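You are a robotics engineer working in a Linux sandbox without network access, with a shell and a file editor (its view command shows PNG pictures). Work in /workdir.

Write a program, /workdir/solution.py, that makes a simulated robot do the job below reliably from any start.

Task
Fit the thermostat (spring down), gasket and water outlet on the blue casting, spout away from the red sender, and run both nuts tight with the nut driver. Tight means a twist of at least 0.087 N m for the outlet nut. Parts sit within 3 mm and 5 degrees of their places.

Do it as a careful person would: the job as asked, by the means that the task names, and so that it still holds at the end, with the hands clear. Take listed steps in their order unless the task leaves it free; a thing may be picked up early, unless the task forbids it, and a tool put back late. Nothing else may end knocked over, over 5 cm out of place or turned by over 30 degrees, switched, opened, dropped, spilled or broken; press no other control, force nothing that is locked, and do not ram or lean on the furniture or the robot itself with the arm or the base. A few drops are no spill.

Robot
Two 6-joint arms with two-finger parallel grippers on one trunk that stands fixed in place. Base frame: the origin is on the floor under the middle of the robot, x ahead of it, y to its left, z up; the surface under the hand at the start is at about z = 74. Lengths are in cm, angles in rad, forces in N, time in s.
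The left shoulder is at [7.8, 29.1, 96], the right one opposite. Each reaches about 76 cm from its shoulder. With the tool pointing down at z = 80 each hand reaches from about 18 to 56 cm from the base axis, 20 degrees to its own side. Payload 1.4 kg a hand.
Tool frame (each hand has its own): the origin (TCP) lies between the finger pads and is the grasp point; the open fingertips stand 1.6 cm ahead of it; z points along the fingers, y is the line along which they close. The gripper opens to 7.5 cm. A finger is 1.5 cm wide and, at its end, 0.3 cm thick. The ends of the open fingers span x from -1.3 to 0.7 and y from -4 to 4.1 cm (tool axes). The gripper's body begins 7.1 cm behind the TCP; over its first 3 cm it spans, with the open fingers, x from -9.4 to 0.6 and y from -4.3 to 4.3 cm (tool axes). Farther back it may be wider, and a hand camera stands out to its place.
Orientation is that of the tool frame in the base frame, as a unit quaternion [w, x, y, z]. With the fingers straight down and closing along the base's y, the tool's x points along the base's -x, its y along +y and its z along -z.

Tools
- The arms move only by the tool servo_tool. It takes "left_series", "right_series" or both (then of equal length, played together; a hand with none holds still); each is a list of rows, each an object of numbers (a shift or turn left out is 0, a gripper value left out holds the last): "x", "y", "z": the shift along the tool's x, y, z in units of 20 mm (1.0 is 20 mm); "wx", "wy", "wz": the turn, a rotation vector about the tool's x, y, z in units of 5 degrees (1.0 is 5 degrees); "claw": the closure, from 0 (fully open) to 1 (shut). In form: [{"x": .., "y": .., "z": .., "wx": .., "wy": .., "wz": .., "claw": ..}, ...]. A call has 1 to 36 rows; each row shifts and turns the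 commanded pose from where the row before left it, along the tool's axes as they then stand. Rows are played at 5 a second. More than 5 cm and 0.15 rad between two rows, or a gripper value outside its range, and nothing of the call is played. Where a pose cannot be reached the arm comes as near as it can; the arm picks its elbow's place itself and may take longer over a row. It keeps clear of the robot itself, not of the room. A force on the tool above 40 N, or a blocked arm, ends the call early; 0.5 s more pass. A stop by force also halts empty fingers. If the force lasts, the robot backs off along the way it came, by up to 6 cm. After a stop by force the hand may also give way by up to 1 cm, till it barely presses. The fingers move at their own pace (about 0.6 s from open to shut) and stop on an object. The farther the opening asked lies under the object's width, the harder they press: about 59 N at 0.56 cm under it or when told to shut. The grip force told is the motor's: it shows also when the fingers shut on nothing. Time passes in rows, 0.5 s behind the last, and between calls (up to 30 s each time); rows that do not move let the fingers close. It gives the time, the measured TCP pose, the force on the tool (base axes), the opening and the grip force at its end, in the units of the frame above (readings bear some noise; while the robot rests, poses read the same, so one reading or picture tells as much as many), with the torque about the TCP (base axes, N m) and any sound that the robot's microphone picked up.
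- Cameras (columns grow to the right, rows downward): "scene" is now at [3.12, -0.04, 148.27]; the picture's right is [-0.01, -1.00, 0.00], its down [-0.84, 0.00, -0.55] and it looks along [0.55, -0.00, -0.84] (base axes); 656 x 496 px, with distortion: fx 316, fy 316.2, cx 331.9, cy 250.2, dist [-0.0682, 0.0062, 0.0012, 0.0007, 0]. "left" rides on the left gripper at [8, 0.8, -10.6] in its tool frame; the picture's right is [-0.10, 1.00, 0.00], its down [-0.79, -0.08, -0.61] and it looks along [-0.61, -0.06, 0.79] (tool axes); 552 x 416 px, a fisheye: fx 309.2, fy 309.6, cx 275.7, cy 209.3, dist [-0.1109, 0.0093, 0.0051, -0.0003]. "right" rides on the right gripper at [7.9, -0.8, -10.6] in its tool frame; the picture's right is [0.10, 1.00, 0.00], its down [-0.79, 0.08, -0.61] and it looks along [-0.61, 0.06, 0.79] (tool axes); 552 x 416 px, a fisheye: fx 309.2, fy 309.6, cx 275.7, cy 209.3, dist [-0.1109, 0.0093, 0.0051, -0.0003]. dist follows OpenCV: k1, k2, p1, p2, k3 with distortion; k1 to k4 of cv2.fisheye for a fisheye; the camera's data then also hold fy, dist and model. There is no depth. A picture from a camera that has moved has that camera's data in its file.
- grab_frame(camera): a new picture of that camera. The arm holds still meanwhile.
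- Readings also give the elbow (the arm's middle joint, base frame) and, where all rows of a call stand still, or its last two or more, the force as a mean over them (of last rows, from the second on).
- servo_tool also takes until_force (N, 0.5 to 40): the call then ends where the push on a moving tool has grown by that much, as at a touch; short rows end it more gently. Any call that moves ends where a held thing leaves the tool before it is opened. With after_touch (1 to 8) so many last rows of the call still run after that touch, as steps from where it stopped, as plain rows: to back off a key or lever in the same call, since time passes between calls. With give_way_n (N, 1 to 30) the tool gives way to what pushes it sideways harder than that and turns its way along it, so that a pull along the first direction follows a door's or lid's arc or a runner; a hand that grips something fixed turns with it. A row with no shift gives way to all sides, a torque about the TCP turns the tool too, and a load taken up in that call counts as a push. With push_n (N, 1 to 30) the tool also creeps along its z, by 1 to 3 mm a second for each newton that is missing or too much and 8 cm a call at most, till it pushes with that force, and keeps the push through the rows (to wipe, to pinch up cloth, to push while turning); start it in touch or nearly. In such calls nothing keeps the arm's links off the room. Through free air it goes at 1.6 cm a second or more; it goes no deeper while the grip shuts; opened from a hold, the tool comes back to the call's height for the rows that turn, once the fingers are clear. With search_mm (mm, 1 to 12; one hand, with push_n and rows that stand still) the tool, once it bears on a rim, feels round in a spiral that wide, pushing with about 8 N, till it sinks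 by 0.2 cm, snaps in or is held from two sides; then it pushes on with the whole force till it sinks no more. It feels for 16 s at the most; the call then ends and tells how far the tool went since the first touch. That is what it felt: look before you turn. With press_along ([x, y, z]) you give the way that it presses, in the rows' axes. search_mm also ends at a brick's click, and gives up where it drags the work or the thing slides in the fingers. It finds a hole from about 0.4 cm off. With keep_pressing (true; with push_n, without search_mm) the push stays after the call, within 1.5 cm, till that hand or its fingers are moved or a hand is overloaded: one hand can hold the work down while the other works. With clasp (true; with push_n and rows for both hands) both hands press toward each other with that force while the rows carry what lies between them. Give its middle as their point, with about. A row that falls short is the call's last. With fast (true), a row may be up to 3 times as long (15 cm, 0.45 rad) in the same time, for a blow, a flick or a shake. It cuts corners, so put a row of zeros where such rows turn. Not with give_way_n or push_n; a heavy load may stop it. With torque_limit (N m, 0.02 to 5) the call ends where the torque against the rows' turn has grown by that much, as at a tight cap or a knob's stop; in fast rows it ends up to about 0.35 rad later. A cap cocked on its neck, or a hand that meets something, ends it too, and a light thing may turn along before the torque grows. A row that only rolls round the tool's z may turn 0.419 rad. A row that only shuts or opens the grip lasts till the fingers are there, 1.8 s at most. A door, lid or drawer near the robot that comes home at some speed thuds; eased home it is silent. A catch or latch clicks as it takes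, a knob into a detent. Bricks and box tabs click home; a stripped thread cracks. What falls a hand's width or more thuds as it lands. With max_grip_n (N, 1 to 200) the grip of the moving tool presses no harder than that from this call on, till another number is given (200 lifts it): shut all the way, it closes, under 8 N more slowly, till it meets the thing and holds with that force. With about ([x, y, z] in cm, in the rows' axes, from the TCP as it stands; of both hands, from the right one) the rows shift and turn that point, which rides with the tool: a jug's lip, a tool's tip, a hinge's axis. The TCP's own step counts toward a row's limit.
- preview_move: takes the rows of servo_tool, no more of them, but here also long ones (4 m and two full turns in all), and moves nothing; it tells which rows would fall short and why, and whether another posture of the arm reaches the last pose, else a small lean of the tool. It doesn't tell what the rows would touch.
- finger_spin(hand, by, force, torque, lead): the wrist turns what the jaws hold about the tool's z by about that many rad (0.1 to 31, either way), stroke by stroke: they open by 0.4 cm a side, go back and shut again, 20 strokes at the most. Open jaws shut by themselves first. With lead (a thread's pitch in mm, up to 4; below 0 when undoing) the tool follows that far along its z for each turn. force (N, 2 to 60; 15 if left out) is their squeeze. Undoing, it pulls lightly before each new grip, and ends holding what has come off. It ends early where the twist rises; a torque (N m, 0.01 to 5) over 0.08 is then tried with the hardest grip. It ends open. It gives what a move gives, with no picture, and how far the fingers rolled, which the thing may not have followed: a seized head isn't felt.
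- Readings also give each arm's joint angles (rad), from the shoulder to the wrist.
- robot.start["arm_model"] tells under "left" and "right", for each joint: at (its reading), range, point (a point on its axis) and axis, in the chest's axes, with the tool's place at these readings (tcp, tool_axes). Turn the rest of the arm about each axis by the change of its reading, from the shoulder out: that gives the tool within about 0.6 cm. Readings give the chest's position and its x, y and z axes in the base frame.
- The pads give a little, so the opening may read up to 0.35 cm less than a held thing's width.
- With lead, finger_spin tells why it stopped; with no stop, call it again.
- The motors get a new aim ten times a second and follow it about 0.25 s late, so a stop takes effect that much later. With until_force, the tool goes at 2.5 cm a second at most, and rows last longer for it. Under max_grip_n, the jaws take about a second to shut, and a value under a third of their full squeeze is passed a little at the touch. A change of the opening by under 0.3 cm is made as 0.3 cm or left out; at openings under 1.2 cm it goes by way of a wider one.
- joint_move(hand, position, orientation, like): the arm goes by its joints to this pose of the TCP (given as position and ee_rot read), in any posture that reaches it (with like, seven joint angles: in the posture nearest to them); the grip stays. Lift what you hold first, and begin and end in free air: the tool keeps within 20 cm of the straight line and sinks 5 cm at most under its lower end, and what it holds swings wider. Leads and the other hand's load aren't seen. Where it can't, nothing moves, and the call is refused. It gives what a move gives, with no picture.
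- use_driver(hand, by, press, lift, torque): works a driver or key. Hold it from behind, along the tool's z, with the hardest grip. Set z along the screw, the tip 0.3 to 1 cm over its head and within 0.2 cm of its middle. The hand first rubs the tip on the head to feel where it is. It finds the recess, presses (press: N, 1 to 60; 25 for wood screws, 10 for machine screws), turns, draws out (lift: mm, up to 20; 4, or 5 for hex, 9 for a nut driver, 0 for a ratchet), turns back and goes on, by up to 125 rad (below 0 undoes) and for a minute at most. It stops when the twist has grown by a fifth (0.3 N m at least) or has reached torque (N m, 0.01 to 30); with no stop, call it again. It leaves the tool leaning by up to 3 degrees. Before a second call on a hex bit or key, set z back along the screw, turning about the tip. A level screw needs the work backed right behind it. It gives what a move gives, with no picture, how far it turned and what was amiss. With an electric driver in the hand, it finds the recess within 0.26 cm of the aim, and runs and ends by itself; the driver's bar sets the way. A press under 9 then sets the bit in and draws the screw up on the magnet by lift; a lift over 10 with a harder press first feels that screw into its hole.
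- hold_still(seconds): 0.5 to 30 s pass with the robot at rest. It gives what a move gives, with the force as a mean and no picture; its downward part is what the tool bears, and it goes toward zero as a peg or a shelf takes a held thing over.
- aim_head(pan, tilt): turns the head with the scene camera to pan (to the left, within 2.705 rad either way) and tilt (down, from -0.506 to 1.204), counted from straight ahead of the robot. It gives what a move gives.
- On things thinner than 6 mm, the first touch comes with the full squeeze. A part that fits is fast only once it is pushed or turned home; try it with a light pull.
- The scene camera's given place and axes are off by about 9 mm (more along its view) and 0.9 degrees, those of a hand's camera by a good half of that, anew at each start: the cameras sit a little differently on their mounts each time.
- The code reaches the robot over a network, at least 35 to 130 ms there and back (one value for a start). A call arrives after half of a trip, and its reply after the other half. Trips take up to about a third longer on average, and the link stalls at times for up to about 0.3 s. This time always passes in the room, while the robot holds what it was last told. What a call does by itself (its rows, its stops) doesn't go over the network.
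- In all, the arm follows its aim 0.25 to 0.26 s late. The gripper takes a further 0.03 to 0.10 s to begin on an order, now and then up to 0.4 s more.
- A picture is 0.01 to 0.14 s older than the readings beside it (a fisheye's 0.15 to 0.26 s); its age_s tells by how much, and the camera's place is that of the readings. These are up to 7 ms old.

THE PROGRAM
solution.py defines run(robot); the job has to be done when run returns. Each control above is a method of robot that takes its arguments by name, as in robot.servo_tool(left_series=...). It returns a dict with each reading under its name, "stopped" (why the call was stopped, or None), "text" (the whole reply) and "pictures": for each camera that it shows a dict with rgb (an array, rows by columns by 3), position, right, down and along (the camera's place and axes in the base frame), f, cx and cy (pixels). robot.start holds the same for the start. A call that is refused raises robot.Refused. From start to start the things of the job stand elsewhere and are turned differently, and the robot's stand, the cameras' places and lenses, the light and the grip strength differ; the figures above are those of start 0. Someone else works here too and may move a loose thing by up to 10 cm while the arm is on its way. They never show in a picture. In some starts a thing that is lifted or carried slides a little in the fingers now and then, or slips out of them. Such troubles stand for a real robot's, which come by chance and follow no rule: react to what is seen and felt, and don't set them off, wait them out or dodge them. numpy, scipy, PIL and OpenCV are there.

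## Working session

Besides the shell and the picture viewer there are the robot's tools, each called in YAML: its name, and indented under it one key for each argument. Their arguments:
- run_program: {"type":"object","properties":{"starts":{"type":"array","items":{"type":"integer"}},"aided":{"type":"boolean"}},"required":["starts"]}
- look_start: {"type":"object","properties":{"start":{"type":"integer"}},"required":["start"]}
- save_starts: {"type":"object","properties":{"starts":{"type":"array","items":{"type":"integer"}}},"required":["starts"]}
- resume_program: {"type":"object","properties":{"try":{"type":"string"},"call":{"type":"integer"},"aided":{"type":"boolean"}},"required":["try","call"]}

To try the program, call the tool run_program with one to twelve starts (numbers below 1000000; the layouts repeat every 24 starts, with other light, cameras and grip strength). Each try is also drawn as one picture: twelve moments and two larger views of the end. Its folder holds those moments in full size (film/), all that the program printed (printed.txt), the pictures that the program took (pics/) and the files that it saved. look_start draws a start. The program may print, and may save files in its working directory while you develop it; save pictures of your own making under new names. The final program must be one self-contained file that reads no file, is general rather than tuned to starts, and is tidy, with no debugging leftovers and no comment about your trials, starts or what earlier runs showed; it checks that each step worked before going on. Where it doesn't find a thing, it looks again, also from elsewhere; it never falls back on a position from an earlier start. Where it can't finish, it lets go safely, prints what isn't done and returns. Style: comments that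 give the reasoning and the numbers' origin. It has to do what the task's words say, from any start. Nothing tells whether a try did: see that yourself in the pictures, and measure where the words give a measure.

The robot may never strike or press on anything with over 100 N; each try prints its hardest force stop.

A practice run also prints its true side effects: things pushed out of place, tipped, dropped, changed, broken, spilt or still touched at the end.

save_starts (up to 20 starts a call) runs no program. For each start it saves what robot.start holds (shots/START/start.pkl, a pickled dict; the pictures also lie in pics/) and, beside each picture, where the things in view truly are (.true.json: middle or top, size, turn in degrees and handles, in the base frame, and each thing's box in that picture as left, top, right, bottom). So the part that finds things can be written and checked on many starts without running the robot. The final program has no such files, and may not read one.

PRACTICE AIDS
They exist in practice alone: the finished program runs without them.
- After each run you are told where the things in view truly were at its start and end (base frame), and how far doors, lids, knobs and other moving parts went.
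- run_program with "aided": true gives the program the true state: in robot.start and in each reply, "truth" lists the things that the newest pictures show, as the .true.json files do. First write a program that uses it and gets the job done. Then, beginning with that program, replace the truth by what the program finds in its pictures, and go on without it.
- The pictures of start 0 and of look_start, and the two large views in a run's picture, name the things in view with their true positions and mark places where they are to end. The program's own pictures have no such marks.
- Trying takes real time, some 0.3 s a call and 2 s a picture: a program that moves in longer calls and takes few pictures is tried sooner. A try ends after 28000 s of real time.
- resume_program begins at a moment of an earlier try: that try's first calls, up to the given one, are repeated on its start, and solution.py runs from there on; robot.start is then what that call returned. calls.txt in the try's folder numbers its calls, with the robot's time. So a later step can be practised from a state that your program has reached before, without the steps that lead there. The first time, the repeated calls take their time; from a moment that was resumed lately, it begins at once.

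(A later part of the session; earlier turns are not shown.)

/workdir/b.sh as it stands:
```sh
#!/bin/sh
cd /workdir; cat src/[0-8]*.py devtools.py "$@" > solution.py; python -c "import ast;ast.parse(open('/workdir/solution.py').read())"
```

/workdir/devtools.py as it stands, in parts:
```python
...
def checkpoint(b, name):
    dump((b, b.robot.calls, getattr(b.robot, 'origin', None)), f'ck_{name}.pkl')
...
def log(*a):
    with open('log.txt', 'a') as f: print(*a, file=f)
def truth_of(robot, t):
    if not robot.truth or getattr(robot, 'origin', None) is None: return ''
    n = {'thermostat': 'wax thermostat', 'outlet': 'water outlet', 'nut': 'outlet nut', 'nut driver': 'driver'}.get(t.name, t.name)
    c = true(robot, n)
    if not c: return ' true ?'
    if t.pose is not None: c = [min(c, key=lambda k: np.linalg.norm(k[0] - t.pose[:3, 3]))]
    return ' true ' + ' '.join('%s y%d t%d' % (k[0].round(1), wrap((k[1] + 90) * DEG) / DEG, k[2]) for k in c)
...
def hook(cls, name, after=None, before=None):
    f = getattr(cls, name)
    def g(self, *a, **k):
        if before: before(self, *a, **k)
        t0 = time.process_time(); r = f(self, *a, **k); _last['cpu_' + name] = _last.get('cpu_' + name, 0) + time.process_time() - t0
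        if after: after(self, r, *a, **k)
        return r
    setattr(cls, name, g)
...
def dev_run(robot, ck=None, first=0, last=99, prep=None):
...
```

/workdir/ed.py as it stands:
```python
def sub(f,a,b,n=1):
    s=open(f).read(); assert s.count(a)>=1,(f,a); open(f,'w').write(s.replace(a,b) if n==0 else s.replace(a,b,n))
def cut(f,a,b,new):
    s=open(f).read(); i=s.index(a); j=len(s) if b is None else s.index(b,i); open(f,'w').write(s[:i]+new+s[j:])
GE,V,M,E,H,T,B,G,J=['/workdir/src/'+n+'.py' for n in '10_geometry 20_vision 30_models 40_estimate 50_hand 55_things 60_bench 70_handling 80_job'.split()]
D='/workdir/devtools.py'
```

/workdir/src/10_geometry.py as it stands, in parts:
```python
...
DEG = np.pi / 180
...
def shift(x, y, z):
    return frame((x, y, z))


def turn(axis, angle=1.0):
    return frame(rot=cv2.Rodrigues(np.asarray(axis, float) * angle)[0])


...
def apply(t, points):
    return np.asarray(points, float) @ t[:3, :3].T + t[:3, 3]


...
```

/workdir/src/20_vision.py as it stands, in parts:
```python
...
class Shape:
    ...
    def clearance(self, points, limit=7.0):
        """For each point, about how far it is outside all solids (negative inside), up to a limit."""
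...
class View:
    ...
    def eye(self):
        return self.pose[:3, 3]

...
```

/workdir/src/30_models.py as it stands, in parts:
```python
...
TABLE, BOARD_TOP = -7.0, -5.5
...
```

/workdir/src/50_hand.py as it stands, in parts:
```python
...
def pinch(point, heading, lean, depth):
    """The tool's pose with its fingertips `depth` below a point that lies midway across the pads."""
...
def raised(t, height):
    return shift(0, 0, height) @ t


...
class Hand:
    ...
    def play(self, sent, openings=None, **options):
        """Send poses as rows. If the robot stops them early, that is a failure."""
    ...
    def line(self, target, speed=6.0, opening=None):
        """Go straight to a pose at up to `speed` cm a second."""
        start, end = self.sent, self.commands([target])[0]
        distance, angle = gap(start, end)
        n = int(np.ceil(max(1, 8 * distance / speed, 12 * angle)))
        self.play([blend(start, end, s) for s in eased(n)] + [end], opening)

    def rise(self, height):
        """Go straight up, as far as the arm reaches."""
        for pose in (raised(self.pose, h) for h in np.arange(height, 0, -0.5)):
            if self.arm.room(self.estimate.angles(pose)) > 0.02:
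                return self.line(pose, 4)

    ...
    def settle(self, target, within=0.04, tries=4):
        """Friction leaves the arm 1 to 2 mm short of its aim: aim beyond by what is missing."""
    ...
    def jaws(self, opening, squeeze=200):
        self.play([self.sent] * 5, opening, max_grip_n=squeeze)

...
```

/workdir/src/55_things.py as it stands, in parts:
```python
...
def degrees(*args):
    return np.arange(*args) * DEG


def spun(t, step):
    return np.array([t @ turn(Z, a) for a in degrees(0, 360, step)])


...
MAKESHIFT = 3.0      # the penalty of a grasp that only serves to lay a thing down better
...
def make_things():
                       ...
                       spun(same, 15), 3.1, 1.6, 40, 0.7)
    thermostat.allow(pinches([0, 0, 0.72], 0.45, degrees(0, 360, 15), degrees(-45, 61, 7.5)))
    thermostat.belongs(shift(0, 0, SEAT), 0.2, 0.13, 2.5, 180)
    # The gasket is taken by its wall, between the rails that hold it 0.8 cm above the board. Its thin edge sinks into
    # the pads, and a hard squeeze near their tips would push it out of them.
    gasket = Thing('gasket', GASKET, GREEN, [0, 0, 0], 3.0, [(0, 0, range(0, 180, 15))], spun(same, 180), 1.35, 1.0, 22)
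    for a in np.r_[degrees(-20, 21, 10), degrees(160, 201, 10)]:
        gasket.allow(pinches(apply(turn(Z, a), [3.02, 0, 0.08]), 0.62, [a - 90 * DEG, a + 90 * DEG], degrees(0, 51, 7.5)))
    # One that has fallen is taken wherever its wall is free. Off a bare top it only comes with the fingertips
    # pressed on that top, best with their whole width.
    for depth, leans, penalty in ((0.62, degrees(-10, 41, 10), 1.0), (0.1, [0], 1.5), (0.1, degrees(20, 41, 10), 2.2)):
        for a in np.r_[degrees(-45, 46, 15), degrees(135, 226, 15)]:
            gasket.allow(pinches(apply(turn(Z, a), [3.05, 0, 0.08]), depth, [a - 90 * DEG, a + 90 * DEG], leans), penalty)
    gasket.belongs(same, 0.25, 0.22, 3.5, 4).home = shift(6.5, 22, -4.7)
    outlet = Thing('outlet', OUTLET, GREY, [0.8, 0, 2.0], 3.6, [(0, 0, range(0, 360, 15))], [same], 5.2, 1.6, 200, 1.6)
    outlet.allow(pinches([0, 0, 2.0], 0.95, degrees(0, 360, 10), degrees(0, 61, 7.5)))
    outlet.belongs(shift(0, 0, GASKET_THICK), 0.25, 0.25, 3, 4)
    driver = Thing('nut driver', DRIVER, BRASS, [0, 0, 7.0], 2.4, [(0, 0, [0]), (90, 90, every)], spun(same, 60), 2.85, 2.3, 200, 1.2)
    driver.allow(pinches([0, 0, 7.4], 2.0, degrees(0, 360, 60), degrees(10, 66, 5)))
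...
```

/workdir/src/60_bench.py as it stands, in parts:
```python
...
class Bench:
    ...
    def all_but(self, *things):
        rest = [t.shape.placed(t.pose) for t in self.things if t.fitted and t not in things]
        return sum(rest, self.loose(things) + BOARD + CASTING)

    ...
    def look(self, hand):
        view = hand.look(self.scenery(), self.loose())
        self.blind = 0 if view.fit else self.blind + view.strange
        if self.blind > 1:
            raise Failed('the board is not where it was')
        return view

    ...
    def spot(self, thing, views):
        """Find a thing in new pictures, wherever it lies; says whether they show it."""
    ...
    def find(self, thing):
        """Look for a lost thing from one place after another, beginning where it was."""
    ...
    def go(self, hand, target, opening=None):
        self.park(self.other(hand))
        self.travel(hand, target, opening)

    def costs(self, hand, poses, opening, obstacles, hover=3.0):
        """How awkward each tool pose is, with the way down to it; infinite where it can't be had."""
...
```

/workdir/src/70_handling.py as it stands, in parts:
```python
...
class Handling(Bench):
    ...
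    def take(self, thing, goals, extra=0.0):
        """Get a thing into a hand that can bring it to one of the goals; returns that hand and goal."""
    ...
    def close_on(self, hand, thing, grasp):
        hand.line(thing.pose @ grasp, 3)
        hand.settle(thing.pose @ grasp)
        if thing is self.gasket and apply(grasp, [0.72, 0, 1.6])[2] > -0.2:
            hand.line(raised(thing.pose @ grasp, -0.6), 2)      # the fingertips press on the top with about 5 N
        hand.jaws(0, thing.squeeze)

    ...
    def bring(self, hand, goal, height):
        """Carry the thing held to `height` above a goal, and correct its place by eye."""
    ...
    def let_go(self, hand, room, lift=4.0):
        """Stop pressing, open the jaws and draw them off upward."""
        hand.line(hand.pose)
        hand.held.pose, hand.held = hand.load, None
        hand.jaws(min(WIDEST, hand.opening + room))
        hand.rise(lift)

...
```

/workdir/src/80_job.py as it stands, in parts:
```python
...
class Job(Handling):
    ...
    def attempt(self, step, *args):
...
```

run_program:
  starts: [61,24,65,4,25,30,43,62]
  aided: true

```text
start 61: the program ran to its end; ended at 183 s after 97 calls; force stops 0; side effects: none; picture: runs/048_start61/film.png
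truly, at the start (base frame, cm): brass wax thermostat middle [37.0, 17.2, 75.8], turned 142.0 degrees; outlet gasket middle [56.0, 24.0, 76.4], turned -90.0 degrees; water outlet middle [56.4, -18.0, 79.2], turned -90.0 degrees; outlet nut middle [35.7, -16.5, 74.4], turned -121.0 degrees; outlet nut middle [37.5, -6.1, 74.4], turned -31.0 degrees; stubby nut driver middle [46.0, -27.0, 80.4], turned -90.0 degrees; water jacket casting middle [48.7, 3.0, 79.0], turned -90.0 degrees; thermostat parts board middle [54.5, 2.0, 76.2], turned -90.0 degrees
truly, at the end (base frame, cm): brass wax thermostat middle [49.6, 2.0, 80.1], turned 140.0 degrees; outlet gasket middle [49.6, 2.0, 81.1], turned -90.0 degrees; water outlet middle [56.4, -18.0, 79.2], turned -90.0 degrees; outlet nut middle [35.7, -16.5, 74.4], turned -121.0 degrees; outlet nut middle [37.5, -6.1, 74.4], turned -31.0 degrees; water jacket casting middle [48.7, 3.0, 79.0], turned -90.0 degrees; thermostat parts board middle [54.5, 2.0, 76.2], turned -90.0 degrees; thermostat leaflet middle [81.0, 2.0, 87.3], turned -90.0 degrees; stubby nut driver middle [46.0, -27.0, 80.4], turned -90.0 degrees
DONE

start 24: the program ran to its end; ended at 188 s after 98 calls; force stops 0; side effects: none; picture: runs/048_start24/film.png
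truly, at the start (base frame, cm): brass wax thermostat middle [42.0, 14.5, 75.8], turned -161.0 degrees; outlet gasket middle [61.0, 34.0, 76.4], turned -90.0 degrees; water outlet middle [61.4, -8.0, 79.2], turned -90.0 degrees; outlet nut middle [42.5, -4.1, 74.4], turned -63.0 degrees; outlet nut middle [46.8, -15.0, 75.9], turned 66.0 degrees; water jacket casting middle [53.7, 13.0, 79.0], turned -90.0 degrees; thermostat parts board middle [59.5, 12.0, 76.2], turned -90.0 degrees; stubby nut driver middle [51.0, -17.0, 80.4], turned -90.0 degrees
truly, at the end (base frame, cm): brass wax thermostat middle [54.5, 12.0, 80.1], turned -155.0 degrees; outlet gasket middle [54.5, 11.9, 81.1], turned -90.0 degrees; water outlet middle [61.4, -8.0, 79.2], turned -90.0 degrees; outlet nut middle [42.5, -4.1, 74.4], turned -63.0 degrees; outlet nut middle [46.8, -15.0, 75.9], turned 66.0 degrees; water jacket casting middle [53.7, 13.0, 79.0], turned -90.0 degrees; thermostat parts board middle [59.5, 12.0, 76.2], turned -90.0 degrees; thermostat leaflet middle [86.0, 12.0, 87.3], turned -90.0 degrees; stubby nut driver middle [51.0, -17.0, 80.4], turned -90.0 degrees
DONE

start 65: the program ran to its end; ended at 337 s after 191 calls; force stops 0; side effects: none; picture: runs/048_start65/film.png
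truly, at the start (base frame, cm): brass wax thermostat middle [46.9, 21.3, 77.3], turned 104.0 degrees; outlet gasket middle [56.0, 19.0, 76.4], turned -90.0 degrees; water outlet middle [57.8, -23.3, 79.2], turned 144.0 degrees; outlet nut middle [36.0, -24.3, 74.4], turned 104.0 degrees; outlet nut middle [38.6, -2.9, 74.4], turned -25.0 degrees; water jacket casting middle [48.6, -2.0, 79.0], turned -90.0 degrees; stubby nut driver middle [46.0, -32.0, 80.4], turned -90.0 degrees; thermostat parts board middle [54.5, -3.0, 76.2], turned -90.0 degrees
truly, at the end (base frame, cm): brass wax thermostat middle [49.6, -3.0, 80.1], turned 90.0 degrees; outlet gasket middle [49.5, -3.1, 81.1], turned 90.0 degrees; water outlet middle [57.8, -23.3, 79.2], turned 144.0 degrees; outlet nut middle [36.0, -24.3, 74.4], turned 104.0 degrees; outlet nut middle [38.6, -2.9, 74.4], turned -25.0 degrees; water jacket casting middle [48.7, -2.0, 79.0], turned -90.0 degrees; thermostat parts board middle [54.5, -3.0, 76.2], turned -90.0 degrees; stubby nut driver middle [46.0, -32.0, 80.4], turned -90.0 degrees; thermostat leaflet middle [81.0, -3.0, 87.3], turned -89.0 degrees
Trying again, since the left arm was stopped: stopped in row 5 (left hand): the held thing left the tool; the commanded pose is now the measured one.
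Trying again, since the left arm was stopped: stopped in row 10 (left hand): the held thing left the tool; the commanded pose is now the measured one.
Trying again, since the right arm was stopped: stopped in row 1 (right hand): the held thing left the tool; the commanded pose is now the measured one.
Trying again, since the right arm was stopped: stopped in row 8 (right hand): the held thing left the tool; the commanded pose is now the measured one.
Trying again, since the right arm was stopped: stopped in row 18 (right hand): the held thing left the tool; the commanded pose is now the measured one.
DONE

start 4: the program ran to its end; ended at 272 s after 153 calls; force stops 0; side effects: none; picture: runs/048_start4/film.png
truly, at the start (base frame, cm): brass wax thermostat middle [40.5, 35.3, 75.9], turned 43.0 degrees; outlet gasket middle [61.0, 34.0, 76.4], turned -90.0 degrees; water outlet middle [56.5, -6.5, 79.2], turned -19.0 degrees; outlet nut middle [43.5, 25.6, 74.5], turned 90.0 degrees; stubby nut driver middle [51.0, -17.0, 80.4], turned -90.0 degrees; water jacket casting middle [53.7, 13.0, 79.0], turned -90.0 degrees; thermostat parts board middle [59.5, 12.0, 76.2], turned -90.0 degrees
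truly, at the end (base frame, cm): brass wax thermostat middle [54.5, 11.9, 80.1], turned -79.0 degrees; outlet gasket middle [54.6, 11.9, 81.1], turned -90.0 degrees; water outlet middle [56.5, -6.5, 79.2], turned -19.0 degrees; outlet nut middle [45.6, 16.8, 75.9], turned -9.0 degrees; water jacket casting middle [53.7, 13.0, 79.0], turned -90.0 degrees; thermostat parts board middle [59.5, 12.0, 76.2], turned -90.0 degrees; stubby nut driver middle [51.0, -17.0, 80.4], turned -90.0 degrees; thermostat leaflet middle [86.0, 12.0, 87.3], turned -90.0 degrees
Trying again, since the left arm was stopped: stopped in row 2 (left hand): the held thing left the tool; the commanded pose is now the measured one.
Trying again, since the left arm was stopped: stopped in row 9 (left hand): the held thing left the tool; the commanded pose is now the measured one.
DONE

start 25: the program ran to its end; ended at 230 s after 113 calls; force stops 0; side effects: none; picture: runs/048_start25/film.png
truly, at the start (base frame, cm): brass wax thermostat middle [35.1, -0.3, 75.9], turned -2.0 degrees; outlet gasket middle [56.0, 24.0, 76.4], turned -90.0 degrees; water outlet middle [62.8, 5.7, 79.2], turned -14.0 degrees; outlet nut middle [37.5, -21.1, 74.4], turned -41.0 degrees; outlet nut middle [40.3, -24.9, 75.9], turned -156.0 degrees; stubby nut driver middle [46.0, -27.0, 80.4], turned -90.0 degrees; water jacket casting middle [48.7, 3.0, 79.0], turned -90.0 degrees; thermostat parts board middle [54.5, 2.0, 76.2], turned -90.0 degrees
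truly, at the end (base frame, cm): brass wax thermostat middle [49.6, 1.9, 80.1], turned -135.0 degrees; outlet gasket middle [49.5, 2.1, 81.1], turned -90.0 degrees; water outlet middle [62.8, 5.7, 79.2], turned -14.0 degrees; outlet nut middle [37.5, -21.1, 74.4], turned -41.0 degrees; outlet nut middle [40.3, -24.9, 75.9], turned -156.0 degrees; water jacket casting middle [48.7, 3.0, 79.0], turned -90.0 degrees; thermostat parts board middle [54.5, 2.0, 76.2], turned -90.0 degrees; stubby nut driver middle [46.0, -27.0, 80.4], turned -90.0 degrees; thermostat leaflet middle [81.0, 2.0, 87.3], turned -90.0 degrees
DONE

start 30: the program ran to its end; ended at 180 s after 96 calls; force stops 0; side effects: none; picture: runs/048_start30/film.png
truly, at the start (base frame, cm): brass wax thermostat middle [44.2, 27.1, 77.3], turned 158.0 degrees; outlet gasket middle [56.0, 24.0, 76.4], turned -90.0 degrees; water outlet middle [60.3, -18.6, 79.2], turned -134.0 degrees; outlet nut middle [41.9, -22.1, 75.9], turned -3.0 degrees; outlet nut middle [40.0, 6.3, 75.9], turned 93.0 degrees; stubby nut driver middle [46.0, -27.0, 80.4], turned -90.0 degrees; water jacket casting middle [48.7, 3.0, 79.0], turned -90.0 degrees; thermostat parts board middle [54.5, 2.0, 76.2], turned -90.0 degrees
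truly, at the end (base frame, cm): brass wax thermostat middle [49.5, 1.9, 80.1], turned 132.0 degrees; outlet gasket middle [49.4, 2.0, 81.1], turned -90.0 degrees; water outlet middle [60.3, -18.6, 79.2], turned -134.0 degrees; outlet nut middle [41.9, -22.1, 75.9], turned -3.0 degrees; outlet nut middle [40.0, 6.3, 75.9], turned 93.0 degrees; water jacket casting middle [48.7, 3.0, 79.0], turned -90.0 degrees; thermostat parts board middle [54.5, 2.0, 76.2], turned -90.0 degrees; thermostat leaflet middle [81.0, 2.0, 87.3], turned -90.0 degrees; stubby nut driver middle [46.0, -27.0, 80.4], turned -90.0 degrees
DONE

start 43: the program ran to its end; ended at 282 s after 172 calls; force stops 0; side effects: none; picture: runs/048_start43/film.png
truly, at the start (base frame, cm): brass wax thermostat middle [35.1, 11.0, 75.8], turned 113.0 degrees; outlet gasket middle [56.0, 29.0, 76.4], turned -90.0 degrees; water outlet middle [56.5, -15.7, 79.2], turned 40.0 degrees; outlet nut middle [38.4, 22.6, 74.4], turned -70.0 degrees; outlet nut middle [46.2, -16.5, 75.9], turned -25.0 degrees; stubby nut driver middle [46.0, -22.0, 80.4], turned -90.0 degrees; water jacket casting middle [48.7, 8.0, 79.0], turned -90.0 degrees; thermostat parts board middle [54.5, 7.0, 76.2], turned -90.0 degrees
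truly, at the end (base frame, cm): brass wax thermostat middle [49.6, 7.0, 80.2], turned 114.0 degrees; outlet gasket middle [49.6, 7.0, 81.2], turned 90.0 degrees; water outlet middle [56.5, -15.7, 79.2], turned 40.0 degrees; outlet nut middle [38.4, 22.6, 74.4], turned -70.0 degrees; outlet nut middle [46.2, -16.5, 75.9], turned -25.0 degrees; water jacket casting middle [48.7, 8.0, 79.0], turned -90.0 degrees; thermostat parts board middle [54.5, 7.0, 76.2], turned -90.0 degrees; stubby nut driver middle [46.0, -22.0, 80.4], turned -90.0 degrees; thermostat leaflet middle [81.0, 7.0, 87.3], turned -90.0 degrees
Trying again, since the thermostat is not in its place.
Trying again, since the left arm was stopped: stopped in row 6 (left hand): the held thing left the tool; the commanded pose is now the measured one.
Trying again, since the left arm was stopped: stopped in row 2 (left hand): the held thing left the tool; the commanded pose is now the measured one.
Trying again, since the left arm was stopped: stopped in row 5 (left hand): the held thing left the tool; the commanded pose is now the measured one.
Trying again, since the left arm was stopped: stopped in row 7 (left hand): the held thing left the tool; the commanded pose is now the measured one.
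DONE

start 62: the program ran to its end; ended at 244 s after 139 calls; force stops 0; side effects: none; picture: runs/048_start62/film.png
truly, at the start (base frame, cm): brass wax thermostat middle [36.5, 19.9, 75.8], turned -121.0 degrees; outlet gasket middle [56.0, 24.0, 76.4], turned -90.0 degrees; water outlet middle [62.3, -13.1, 79.2], turned 164.0 degrees; outlet nut middle [37.7, 5.5, 74.4], turned 88.0 degrees; outlet nut middle [41.8, -23.9, 75.9], turned 62.0 degrees; stubby nut driver middle [46.0, -27.0, 80.4], turned -90.0 degrees; water jacket casting middle [48.7, 3.0, 79.0], turned -90.0 degrees; thermostat parts board middle [54.5, 2.0, 76.2], turned -90.0 degrees
truly, at the end (base frame, cm): brass wax thermostat middle [49.5, 1.9, 80.1], turned -139.0 degrees; outlet gasket middle [49.5, 2.0, 81.1], turned -90.0 degrees; water outlet middle [62.3, -13.1, 79.2], turned 164.0 degrees; outlet nut middle [37.7, 5.5, 74.4], turned 88.0 degrees; outlet nut middle [41.8, -23.9, 75.9], turned 62.0 degrees; water jacket casting middle [48.7, 3.0, 79.0], turned -90.0 degrees; thermostat parts board middle [54.5, 2.0, 76.2], turned -90.0 degrees; thermostat leaflet middle [81.0, 2.0, 87.3], turned -90.0 degrees; stubby nut driver middle [46.0, -27.0, 80.4], turned -90.0 degrees
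Trying again, since the left arm was stopped: stopped in row 9 (left hand): the held thing left the tool; the commanded pose is now the measured one.
Trying again, since the left arm was stopped: stopped in row 5 (left hand): the held thing left the tool; the commanded pose is now the measured one.
DONE
```

```bash
cd /workdir && for d in runs/048*; do echo "### $d"; sed -n '/== flat/,$p' $d/log.txt | grep "FAIL\|closed\|check\|spot gasket None\|plan\|FIND" | uniq -w 40 -s 5 | cut -c1-150 | head -30; done
```

```text
### runs/048_start24
[68]  FIND gasket
[72]  plan gasket left pen 0.0 lean 42 q [  3.  64. -30. -62. -26. -48.] -> [-11.  52. -19. -57. -34. -53.] goal
  closed gasket 1.24
[98]  check gasket [-0.01 -0.08  0.03] y-0 t0.2 m 0.96  true [ 0.  -0.1  0.1] y0 t0
real 225 cpu 39 {'cpu_costs': 1, 'cpu_travel': 1, 'cpu_look': 16, 'cpu_spot': 9, 'cpu_plan': 1, 'cpu_close_on': 0, 'cpu_lift': 0, 'cpu_pick': 6, 'cpu_
### runs/048_start25
[83]  FIND gasket
[87]  plan gasket left pen 0.0 lean 38 q [-13.  56. -19. -51. -37. -61.] -> [-29.  48. -18. -41. -29. -71.] goal
[89]  plan gasket left pen 0.0 lean 29 q [-16.  58. -24. -47. -27. -49.] -> [-32.  48. -20. -41. -19. -59.] goal
  closed gasket 1.3
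[113]  check gasket [-0.    0.11  0.03] y-0 t0.2 m 0.97  true [0.  0.1 0.1] y0 t0
real 284 cpu 39 {'cpu_costs': 1, 'cpu_travel': 1, 'cpu_look': 17, 'cpu_spot': 11, 'cpu_plan': 1, 'cpu_close_on': 0, 'cpu_lift': 0, 'cpu_pick': 5, 'cpu
### runs/048_start30
[65]  FIND gasket
[69]  plan gasket left pen 2.2 lean 31 q [-13.  60. -24. -63.   4.   9.] -> [-27.  47. -16. -58. -10. -15.] goal
  closed gasket 1.19
[96]  check gasket [-0.09  0.06  0.03] y-0 t0.3 m 0.99  true [-0.1  0.   0.1] y0 t0
real 225 cpu 36 {'cpu_costs': 1, 'cpu_travel': 1, 'cpu_look': 15, 'cpu_spot': 10, 'cpu_plan': 1, 'cpu_close_on': 0, 'cpu_lift': 0, 'cpu_pick': 4, 'cpu
### runs/048_start4
[66]  FIND gasket
[70]  plan gasket left pen 2.2 lean 31 q [ -6.  62. -31. -60. -14. -25.] -> [-21.  40.  -5. -64. -13. -22.] goal
  closed gasket 0.0
[82]  plan gasket left pen 2.2 lean 31 q [ -6.  63. -32. -59. -15. -25.] -> [-21.  40.  -5. -64. -13. -22.] goal
[84]  plan gasket left pen 2.2 lean 30 q [ -7.  64. -34. -59. -11. -19.] -> [-21.  40.  -5. -64. -13. -22.] goal
  FAIL the left arm was stopped: stopped in row 2 (left hand): the held thing left the tool; the commanded pose is now the measured one
[98]  plan gasket left pen 2.2 lean 30 q [ -7.  64. -34. -59. -12. -19.] -> [-21.  40.  -5. -64. -13. -21.] goal
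[100]  plan gasket left pen 2.2 lean 40 q [ -7.  57. -16. -81. -10. -12.] -> [-19.  35.   9. -82. -17. -21.] goal
  closed gasket 1.12
  FAIL the left arm was stopped: stopped in row 9 (left hand): the held thing left the tool; the commanded pose is now the measured one
[123]  FIND gasket
[127]  plan gasket left pen 0.0 lean 38 q [-23.  32.  15. -85.  -9. -19.] -> [-20.  47. -17. -45. -19. -48.] goal
  closed gasket 1.2
[153]  check gasket [-0.01 -0.   -0.01] y0 t0.1 m 0.98  true [ 0.1 -0.1  0.1] y0 t0
real 325 cpu 50 {'cpu_costs': 1, 'cpu_travel': 1, 'cpu_look': 19, 'cpu_spot': 15, 'cpu_plan': 1, 'cpu_close_on': 0, 'cpu_lift': 0, 'cpu_pick': 8, 'cpu
### runs/048_start43
[76]  FIND gasket
[80]  plan gasket left pen 2.2 lean 31 q [ -8.  58. -21. -66.   0.   1.] -> [-32.  45. -14. -36.  30.  76.] goal
  closed gasket 1.12
  FAIL the left arm was stopped: stopped in row 6 (left hand): the held thing left the tool; the commanded pose is now the measured one
[95]  FIND gasket
[99]  plan gasket left pen 2.2 lean 31 q [ -7.  60. -25. -64.  -4.  -7.] -> [-32.  45. -14. -37.  30.  76.] goal
[101]  plan gasket left pen 2.2 lean 31 q [ -8.  60. -25. -63.  -5.  -7.] -> [-32.  45. -14. -36.  30.  76.] goal
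  closed gasket 1.1
  FAIL the left arm was stopped: stopped in row 2 (left hand): the held thing left the tool; the commanded pose is now the measured one
[116]  FIND gasket
[120]  plan gasket left pen 2.2 lean 31 q [ -7.  62. -29. -61.  -8. -12.] -> [-32.  45. -14. -37.  30.  76.] goal
  closed gasket 1.12
  FAIL the left arm was stopped: stopped in row 5 (left hand): the held thing left the tool; the commanded pose is now the measured one
[137]  FIND gasket
[141]  plan gasket left pen 2.2 lean 31 q [-16.  62. -29. -61.   8.  14.] -> [-23.  47. -17. -31. -29. -80.] goal
[143]  plan gasket left pen 2.2 lean 30 q [-16.  62. -30. -60.   8.  14.] -> [-23.  47. -17. -32. -29. -80.] goal
  closed gasket 1.12
  FAIL the left arm was stopped: stopped in row 7 (left hand): the held thing left the tool; the commanded pose is now the measured one
[168]  FIND gasket
real 321 cpu 49 {'cpu_costs': 1, 'cpu_travel': 1, 'cpu_look': 21, 'cpu_spot': 16, 'cpu_plan': 2, 'cpu_close_on': 0, 'cpu_lift': 0, 'cpu_pick': 4, 'cpu
### runs/048_start61
[68]  FIND gasket
[72]  plan gasket left pen 0.0 lean 30 q [-12.  46.   1. -74. -17. -43.] -> [-27.  49. -20. -54. -21. -40.] goal
[74]  plan gasket left pen 0.0 lean 29 q [-12.  46.  -1. -72. -17. -42.] -> [-27.  49. -20. -54. -21. -40.] goal
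  closed gasket 1.26
[97]  check gasket [0.04 0.02 0.03] y-0 t0.2 m 0.99  true [0.1 0.  0.1] y0 t0
real 221 cpu 33 {'cpu_costs': 1, 'cpu_travel': 1, 'cpu_look': 14, 'cpu_spot': 10, 'cpu_plan': 1, 'cpu_close_on': 0, 'cpu_lift': 0, 'cpu_pick': 5, 'cpu
### runs/048_start62
[87]  FIND gasket
[91]  plan gasket left pen 2.2 lean 31 q [-23.  52. -11. -70.  10.  19.] -> [-35.  41.  -6. -65.  -6.  -8.] goal
  closed gasket 1.11
  FAIL the left arm was stopped: stopped in row 5 (left hand): the held thing left the tool; the commanded pose is now the measured one
[108]  FIND gasket
[112]  plan gasket left pen 2.2 lean 31 q [-17.  48.  -3. -74.  11.  21.] -> [-28.  45. -12. -62.  -9. -14.] goal
  closed gasket 1.22
[139]  check gasket [-0.01  0.03 -0.03] y0 t0.3 m 0.99  true [0.  0.  0.1] y0 t0
real 282 cpu 44 {'cpu_costs': 1, 'cpu_travel': 1, 'cpu_look': 20, 'cpu_spot': 12, 'cpu_plan': 2, 'cpu_close_on': 0, 'cpu_find': 6, 'cpu_lift': 0, 'cpu
### runs/048_start65
[68]  FIND gasket
[72]  plan gasket left pen 0.0 lean 26 q [ -16.   65.  -39.  -15.  -22. -112.] -> [-35.  48. -19. -51. -24. -47.] goal
[74]  plan gasket left pen 2.2 lean 30 q [-16.  59. -26. -42. -29. -74.] -> [-41.  46. -15. -64.  -2.   0.] goal
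[76]  plan gasket left pen 2.2 lean 30 q [-15.  60. -26. -66.   4.  11.] -> [-43.  60. -43. -21.  30.  91.] goal
[78]  plan gasket left pen 2.2 lean 30 q [-16.  59. -25. -67.   5.  13.] -> [-43.  60. -43. -21.  30.  92.] goal
  closed gasket 1.1
  FAIL the left arm was stopped: stopped in row 5 (left hand): the held thing left the tool; the commanded pose is now the measured one
[93]  FIND gasket
[97]  plan gasket left pen 2.2 lean 40 q [-23.  56. -14. -83.  13.  19.] -> [-30.  61. -42. -21. -39. -87.] goal
[99]  plan gasket left pen 2.2 lean 41 q [-24.  56. -14. -83.  13.  20.] -> [-30.  61. -42. -21. -40. -87.] goal
  closed gasket 1.14
  FAIL the left arm was stopped: stopped in row 10 (left hand): the held thing left the tool; the commanded pose is now the measured one
[122]  FIND gasket
[127]  plan gasket right pen 0.0 lean 14 q [ 35.  46. -18. -42.  10.  52.] -> [ 32.  44. -13. -47.  19.  56.] goal
  FAIL the right arm was stopped: stopped in row 1 (right hand): the held thing left the tool; the commanded pose is now the measured one
[142]  plan gasket right pen 0.0 lean 14 q [ 35.  46. -18. -41.  10.  52.] -> [ 32.  44. -13. -46.  19.  56.] goal
[144]  plan gasket right pen 0.0 lean 23 q [ 35.  37.   1. -61.  11.  52.] -> [ 31.  46. -16. -41.  21.  67.] goal
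  closed gasket 1.22
  FAIL the right arm was stopped: stopped in row 8 (right hand): the held thing left the tool; the commanded pose is now the measured one
[158]  FIND gasket
[162]  plan gasket right pen 2.2 lean 30 q [ 28.  41.  -3. -70.   5.   8.] -> [ 26.  49. -21. -52.  22.  44.] goal
  closed gasket 1.1
  FAIL the right arm was stopped: stopped in row 18 (right hand): the held thing left the tool; the commanded pose is now the measured one
[187]  FIND gasket
real 383 cpu 57 {'cpu_costs': 2, 'cpu_travel': 2, 'cpu_look': 23, 'cpu_spot': 19, 'cpu_plan': 3, 'cpu_close_on': 0, 'cpu_lift': 0, 'cpu_pick': 7, 'cpu
```

```bash
cd /workdir && cat > xe.py <<'E'
def run(robot):
    def prep(job):
        g = job.gasket; hand = job.hands[0]
        job.find(g)
        for lean, ask, squeeze in [(l, a, s) for l in (30, 20, 40) for a, s in ((1.2, 200), (1.12, 200), (0, 4), (1.27, 200), (0, 7))]:
            gs = np.array([pinch(apply(turn(Z, a), [3.02, 0, 0.0]), a + s * 90 * DEG, lean * DEG, 0) for a in np.r_[degrees(-30, 31, 15), degrees(150, 211, 15)] for s in (-1, 1)])
            c = job.costs(hand, g.pose @ gs, g.open, job.all_but(g) + job.room)
            if np.isinf(c.min()): log('no', lean); continue
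            gr = gs[c.argmin()]; T = g.pose @ gr
            job.go(hand, raised(T, 2.5), g.open)
            job.spot(g, [job.look(hand)]); T = g.pose @ gr
            try:
                hand.line(raised(T, 0.2), 3); hand.settle(raised(T, 0.2))
                hand.line(raised(T, -0.6), 2)
                hand.play([hand.sent] * 10, ask, max_grip_n=squeeze)
                log('TRY', lean, ask, squeeze, '  opening', hand.opening, hand.reply['left_grip_force'])
                hand.line(raised(T, 1.5), 4)
                for d in (3, -3, 0): hand.line(shift(0, d, 0) @ raised(T, 1.8), 10)
                job.look(hand)
                log('  lifted', hand.opening, hand.reply['left_grip_force'], truth_of(job.robot, g))
                hand.line(raised(T, 0.3), 2)
            except Failed: pass
            hand.jaws(g.open); hand.rise(3)
            if not job.spot(g, [job.look(hand)]): job.find(g)
    dev_run(robot, '/workdir/runs/045_start61/ck_flat.pkl', first=1, last=1, prep=prep)
E
./b.sh xe.py
```

```text
(no output)
```

resume_program:
  try: "045_start61"
  call: 68
  aided: true

```text
start 61: the program ran to its end; ended at 503 s after 248 calls; force stops 0; side effects: none; picture: runs/049_start61/film.png
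truly, at the start (base frame, cm): brass wax thermostat middle [37.0, 17.2, 75.8], turned 142.0 degrees; outlet gasket middle [56.0, 24.0, 76.4], turned -90.0 degrees; water outlet middle [56.4, -18.0, 79.2], turned -90.0 degrees; outlet nut middle [35.7, -16.5, 74.4], turned -121.0 degrees; outlet nut middle [37.5, -6.1, 74.4], turned -31.0 degrees; stubby nut driver middle [46.0, -27.0, 80.4], turned -90.0 degrees; water jacket casting middle [48.7, 3.0, 79.0], turned -90.0 degrees; thermostat parts board middle [54.5, 2.0, 76.2], turned -90.0 degrees
truly, at the end (base frame, cm): brass wax thermostat middle [49.6, 2.0, 80.1], turned 142.0 degrees; outlet gasket middle [57.7, 14.7, 75.6], turned -129.0 degrees; water outlet middle [56.4, -18.0, 79.2], turned -90.0 degrees; outlet nut middle [35.7, -16.5, 74.4], turned -121.0 degrees; outlet nut middle [37.5, -6.1, 74.4], turned -31.0 degrees; thermostat parts board middle [54.5, 2.0, 76.2], turned -90.0 degrees; water jacket casting middle [48.7, 3.0, 79.0], turned -90.0 degrees; thermostat leaflet middle [81.0, 2.0, 87.3], turned -90.0 degrees; stubby nut driver middle [46.0, -27.0, 80.4], turned -90.0 degrees
DONE
```

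```bash
cd /workdir && grep -v "TEXT\|spot\|STOPPED\|jump" runs/049_start61/log.txt | cut -c1-70
```

```text
[68]  FIND gasket
TRY 30 1.2 200   opening 1.22 0.6
  lifted 1.22 0.0  true [ 9.1 12.4 -5.4] y-38 t0
  FAIL the left arm was stopped: stopped in row 2 (left hand): the hel
TRY 30 0 4   opening 1.19 7.3
  lifted 1.19 7.7  true [ 8.9 12.2 -3.7] y-38 t1
TRY 30 1.27 200   opening 1.29 0.6
  lifted 1.26 0.0  true [ 9.1 12.3 -5.4] y-38 t0
TRY 30 0 7   opening 1.19 7.9
  lifted 1.19 7.0  true [ 8.9 12.2 -3.8] y-38 t1
TRY 20 1.2 200   opening 1.22 2.1
  lifted 1.22 2.4  true [ 8.6 12.4 -3.9] y-38 t0
  FAIL the left arm was stopped: stopped in row 3 (left hand): the hel
TRY 20 0 4   opening 1.19 3.8
  FAIL the left arm was stopped: stopped in row 6 (left hand): the hel
TRY 20 1.27 200   opening 1.33 0.5
  lifted 1.29 0.0  true [ 8.3 12.4 -5.4] y-40 t0
TRY 20 0 7   opening 1.19 7.2
  lifted 1.19 7.2  true [ 8.1 12.4 -3.8] y-40 t1
TRY 40 1.2 200   opening 1.22 2.8
  lifted 1.22 2.8  true [ 8.1 12.5 -3.7] y-40 t5
  FAIL the left arm was stopped: stopped in row 3 (left hand): the hel
TRY 40 0 4   opening 1.16 6.8
  lifted 1.16 7.5  true [ 8.2 12.5 -3.7] y-38 t1
TRY 40 1.27 200   opening 1.22 0.0
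  lifted 1.26 0.1  true [ 8.3 12.5 -5.4] y-38 t0
TRY 40 0 7   opening 1.19 7.8
  lifted 1.19 6.7  true [ 8.  12.5 -3.7] y-38 t4
```

```bash
cd /workdir && python3 - <<'E'
from ed import *
sub(T,"""Off a bare top it only comes with the fingertips
    # pressed on that top, best with their whole width.
    for depth, leans, penalty in ((0.62, degrees(-10, 41, 10), 1.0), (0.1, [0], 1.5), (0.1, degrees(20, 41, 10), 2.2)):""",
"""Off a bare top it only comes on the very fingertips,
    # best on their whole width, and is then laid back on its rails.
    for depth, leans, penalty in ((0.62, degrees(-10, 41, 10), 1.0), (0.1, [0], MAKESHIFT), (0.1, degrees(20, 41, 10), MAKESHIFT + 0.7)):""")
sub(G,"""        if thing is self.gasket and apply(grasp, [0.72, 0, 1.6])[2] > -0.2:
            hand.line(raised(thing.pose @ grasp, -0.6), 2)      # the fingertips press on the top with about 5 N
        hand.jaws(0, thing.squeeze)""","""        on_tips = thing is self.gasket and apply(grasp, [0.72, 0, 1.6])[2] > -0.2
        if on_tips:
            # The fingertips press on the top with about 5 N, and more than a light squeeze would push it off them.
            hand.line(raised(thing.pose @ grasp, -0.6), 2)
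        hand.jaws(0, 7 if on_tips else thing.squeeze)""")
E
cat > xe.py <<'E'
def run(robot):
    hook(Handling, 'close_on', lambda s, r, h, t, g: log('  closed', t.name, h.opening))
    def prep(job):
        g = job.gasket
        job.attempt(job.fit_thermostat)
        rng = np.random.default_rng(int(abs(job.robot.start['left_position'][0]) * 1000))
        def drop():
            for _ in range(500):
                goal = shift(rng.uniform(-4, 12), rng.uniform(8, 15), BOARD_TOP + 1.2) @ turn(Z, rng.uniform(-80, 80) * DEG)
                if job.all_but(g).clearance(apply(raised(goal, -0.8), g.corners)).min() > 0.3:
                    hand, goal = job.take(g, (goal @ spun(np.eye(4), 180))[:, None])
                    job.bring(hand, goal, 0)
                    job.let_go(hand, 1.0)
                    return
        job.attempt(drop)
        g.last, g.pose = g.pose, None
        checkpoint(job, 'flat'); log('== flat call', job.robot.calls)
    dev_run(robot, first=1, last=2, prep=prep)
E
./b.sh xe.py
```

```text
(no output)
```

run_program:
  starts: [24,65,4,30,43,62]
  aided: true

```text
start 24: the program ran to its end; ended at 237 s after 122 calls; force stops 0; side effects: none; picture: runs/050_start24/film.png
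truly, at the start (base frame, cm): brass wax thermostat middle [42.0, 14.5, 75.8], turned -161.0 degrees; outlet gasket middle [61.0, 34.0, 76.4], turned -90.0 degrees; water outlet middle [61.4, -8.0, 79.2], turned -90.0 degrees; outlet nut middle [42.5, -4.1, 74.4], turned -63.0 degrees; outlet nut middle [46.8, -15.0, 75.9], turned 66.0 degrees; water jacket casting middle [53.7, 13.0, 79.0], turned -90.0 degrees; thermostat parts board middle [59.5, 12.0, 76.2], turned -90.0 degrees; stubby nut driver middle [51.0, -17.0, 80.4], turned -90.0 degrees
truly, at the end (base frame, cm): brass wax thermostat middle [54.6, 12.0, 80.1], turned -154.0 degrees; outlet gasket middle [54.4, 12.0, 81.1], turned -90.0 degrees; water outlet middle [61.4, -8.0, 79.2], turned -90.0 degrees; outlet nut middle [42.5, -4.1, 74.4], turned -63.0 degrees; outlet nut middle [46.8, -15.0, 75.9], turned 66.0 degrees; water jacket casting middle [53.7, 13.0, 79.0], turned -90.0 degrees; thermostat parts board middle [59.5, 12.0, 76.2], turned -90.0 degrees; stubby nut driver middle [51.0, -17.0, 80.4], turned -90.0 degrees; thermostat leaflet middle [86.0, 12.0, 87.3], turned -90.0 degrees
DONE

start 65: the program ran to its end; ended at 242 s after 123 calls; force stops 0; side effects: none; picture: runs/050_start65/film.png
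truly, at the start (base frame, cm): brass wax thermostat middle [46.9, 21.3, 77.3], turned 104.0 degrees; outlet gasket middle [56.0, 19.0, 76.4], turned -90.0 degrees; water outlet middle [57.8, -23.3, 79.2], turned 144.0 degrees; outlet nut middle [36.0, -24.3, 74.4], turned 104.0 degrees; outlet nut middle [38.6, -2.9, 74.4], turned -25.0 degrees; water jacket casting middle [48.6, -2.0, 79.0], turned -90.0 degrees; stubby nut driver middle [46.0, -32.0, 80.4], turned -90.0 degrees; thermostat parts board middle [54.5, -3.0, 76.2], turned -90.0 degrees
truly, at the end (base frame, cm): brass wax thermostat middle [49.5, -3.0, 80.1], turned 95.0 degrees; outlet gasket middle [49.5, -3.1, 81.1], turned -91.0 degrees; water outlet middle [57.8, -23.3, 79.2], turned 144.0 degrees; outlet nut middle [36.0, -24.3, 74.4], turned 104.0 degrees; outlet nut middle [38.6, -2.9, 74.4], turned -25.0 degrees; water jacket casting middle [48.6, -2.0, 79.0], turned -90.0 degrees; thermostat parts board middle [54.5, -3.0, 76.2], turned -90.0 degrees; stubby nut driver middle [46.0, -32.0, 80.4], turned -90.0 degrees; thermostat leaflet middle [81.0, -3.0, 87.3], turned -89.0 degrees
DONE

start 4: the program ran to its end; ended at 256 s after 135 calls; force stops 0; side effects: none; picture: runs/050_start4/film.png
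truly, at the start (base frame, cm): brass wax thermostat middle [40.5, 35.3, 75.9], turned 43.0 degrees; outlet gasket middle [61.0, 34.0, 76.4], turned -90.0 degrees; water outlet middle [56.5, -6.5, 79.2], turned -19.0 degrees; outlet nut middle [43.5, 25.6, 74.5], turned 90.0 degrees; stubby nut driver middle [51.0, -17.0, 80.4], turned -90.0 degrees; water jacket casting middle [53.7, 13.0, 79.0], turned -90.0 degrees; thermostat parts board middle [59.5, 12.0, 76.2], turned -90.0 degrees
truly, at the end (base frame, cm): brass wax thermostat middle [54.6, 11.9, 80.1], turned -89.0 degrees; outlet gasket middle [65.7, 12.9, 75.6], turned -75.0 degrees; water outlet middle [56.5, -6.5, 79.2], turned -19.0 degrees; outlet nut middle [45.6, 16.8, 75.9], turned -9.0 degrees; outlet nut middle [43.5, 25.6, 74.5], turned 90.0 degrees; water jacket casting middle [53.7, 13.0, 79.0], turned -90.0 degrees; thermostat parts board middle [59.5, 12.0, 76.2], turned -90.0 degrees; stubby nut driver middle [51.0, -17.0, 80.4], turned -90.0 degrees; thermostat leaflet middle [86.0, 12.0, 87.3], turned -90.0 degrees
Trying again, since the gasket can't be reached as it lies.
Trying again, since the gasket can't be reached as it lies.
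Trying again, since the gasket can't be reached as it lies.
Trying again, since the gasket can't be reached as it lies.
Trying again, since the gasket can't be reached as it lies.
Trying again, since the gasket can't be reached as it lies.
FAILED fitting the gasket Failed("the gasket can't be reached as it lies")

start 30: the program ran to its end; ended at 237 s after 124 calls; force stops 0; side effects: none; picture: runs/050_start30/film.png
truly, at the start (base frame, cm): brass wax thermostat middle [44.2, 27.1, 77.3], turned 158.0 degrees; outlet gasket middle [56.0, 24.0, 76.4], turned -90.0 degrees; water outlet middle [60.3, -18.6, 79.2], turned -134.0 degrees; outlet nut middle [41.9, -22.1, 75.9], turned -3.0 degrees; outlet nut middle [40.0, 6.3, 75.9], turned 93.0 degrees; stubby nut driver middle [46.0, -27.0, 80.4], turned -90.0 degrees; water jacket casting middle [48.7, 3.0, 79.0], turned -90.0 degrees; thermostat parts board middle [54.5, 2.0, 76.2], turned -90.0 degrees
truly, at the end (base frame, cm): brass wax thermostat middle [49.6, 2.0, 80.1], turned 125.0 degrees; outlet gasket middle [49.5, 1.9, 81.1], turned -90.0 degrees; water outlet middle [60.3, -18.6, 79.2], turned -134.0 degrees; outlet nut middle [41.9, -22.1, 75.9], turned -3.0 degrees; outlet nut middle [40.0, 6.3, 75.9], turned 93.0 degrees; water jacket casting middle [48.7, 3.0, 79.0], turned -90.0 degrees; thermostat parts board middle [54.5, 2.0, 76.2], turned -90.0 degrees; stubby nut driver middle [46.0, -27.0, 80.4], turned -90.0 degrees; thermostat leaflet middle [81.0, 2.0, 87.3], turned -90.0 degrees
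DONE

start 43: the program ran to its end; ended at 232 s after 117 calls; force stops 0; side effects: none; picture: runs/050_start43/film.png
truly, at the start (base frame, cm): brass wax thermostat middle [35.1, 11.0, 75.8], turned 113.0 degrees; outlet gasket middle [56.0, 29.0, 76.4], turned -90.0 degrees; water outlet middle [56.5, -15.7, 79.2], turned 40.0 degrees; outlet nut middle [38.4, 22.6, 74.4], turned -70.0 degrees; outlet nut middle [46.2, -16.5, 75.9], turned -25.0 degrees; stubby nut driver middle [46.0, -22.0, 80.4], turned -90.0 degrees; water jacket casting middle [48.7, 8.0, 79.0], turned -90.0 degrees; thermostat parts board middle [54.5, 7.0, 76.2], turned -90.0 degrees
truly, at the end (base frame, cm): brass wax thermostat middle [49.5, 7.0, 80.1], turned 114.0 degrees; outlet gasket middle [49.6, 7.0, 81.1], turned -90.0 degrees; water outlet middle [56.5, -15.7, 79.2], turned 40.0 degrees; outlet nut middle [46.2, -16.5, 75.9], turned -25.0 degrees; water jacket casting middle [48.7, 8.0, 79.0], turned -90.0 degrees; thermostat parts board middle [54.5, 7.0, 76.2], turned -90.0 degrees; stubby nut driver middle [46.0, -22.0, 80.4], turned -90.0 degrees; thermostat leaflet middle [81.0, 7.0, 87.3], turned -90.0 degrees
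DONE

start 62: the program ran to its end; ended at 355 s after 208 calls; force stops 0; side effects: none; picture: runs/050_start62/film.png
truly, at the start (base frame, cm): brass wax thermostat middle [36.5, 19.9, 75.8], turned -121.0 degrees; outlet gasket middle [56.0, 24.0, 76.4], turned -90.0 degrees; water outlet middle [62.3, -13.1, 79.2], turned 164.0 degrees; outlet nut middle [37.7, 5.5, 74.4], turned 88.0 degrees; outlet nut middle [41.8, -23.9, 75.9], turned 62.0 degrees; stubby nut driver middle [46.0, -27.0, 80.4], turned -90.0 degrees; water jacket casting middle [48.7, 3.0, 79.0], turned -90.0 degrees; thermostat parts board middle [54.5, 2.0, 76.2], turned -90.0 degrees
truly, at the end (base frame, cm): brass wax thermostat middle [49.5, 2.0, 80.1], turned -138.0 degrees; outlet gasket middle [56.1, 15.3, 75.6], turned -15.0 degrees; water outlet middle [62.3, -13.1, 79.2], turned 164.0 degrees; outlet nut middle [37.7, 5.5, 74.4], turned 88.0 degrees; outlet nut middle [41.8, -23.9, 75.9], turned 62.0 degrees; thermostat parts board middle [54.5, 2.0, 76.2], turned -90.0 degrees; water jacket casting middle [48.7, 3.0, 79.0], turned -90.0 degrees; thermostat leaflet middle [81.0, 2.0, 87.3], turned -90.0 degrees; stubby nut driver middle [46.0, -27.0, 80.4], turned -90.0 degrees
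Trying again, since the left arm was stopped: stopped in row 4 (left hand): the held thing left the tool; the commanded pose is now the measured one.
Trying again, since the left arm was stopped: stopped in row 6 (left hand): the held thing left the tool; the commanded pose is now the measured one.
Trying again, since the left arm was stopped: stopped in row 6 (left hand): the held thing left the tool; the commanded pose is now the measured one.
Trying again, since the left arm was stopped: stopped in row 7 (left hand): the held thing left the tool; the commanded pose is now the measured one.
Trying again, since the left arm was stopped: stopped in row 5 (left hand): the held thing left the tool; the commanded pose is now the measured one.
Trying again, since the left arm was stopped: stopped in row 6 (left hand): the held thing left the tool; the commanded pose is now the measured one.
FAILED fitting the gasket Failed('the left arm was stopped: stopped in row 5 (left hand): the held thing left the tool; the commanded pose is now the measured one')
```

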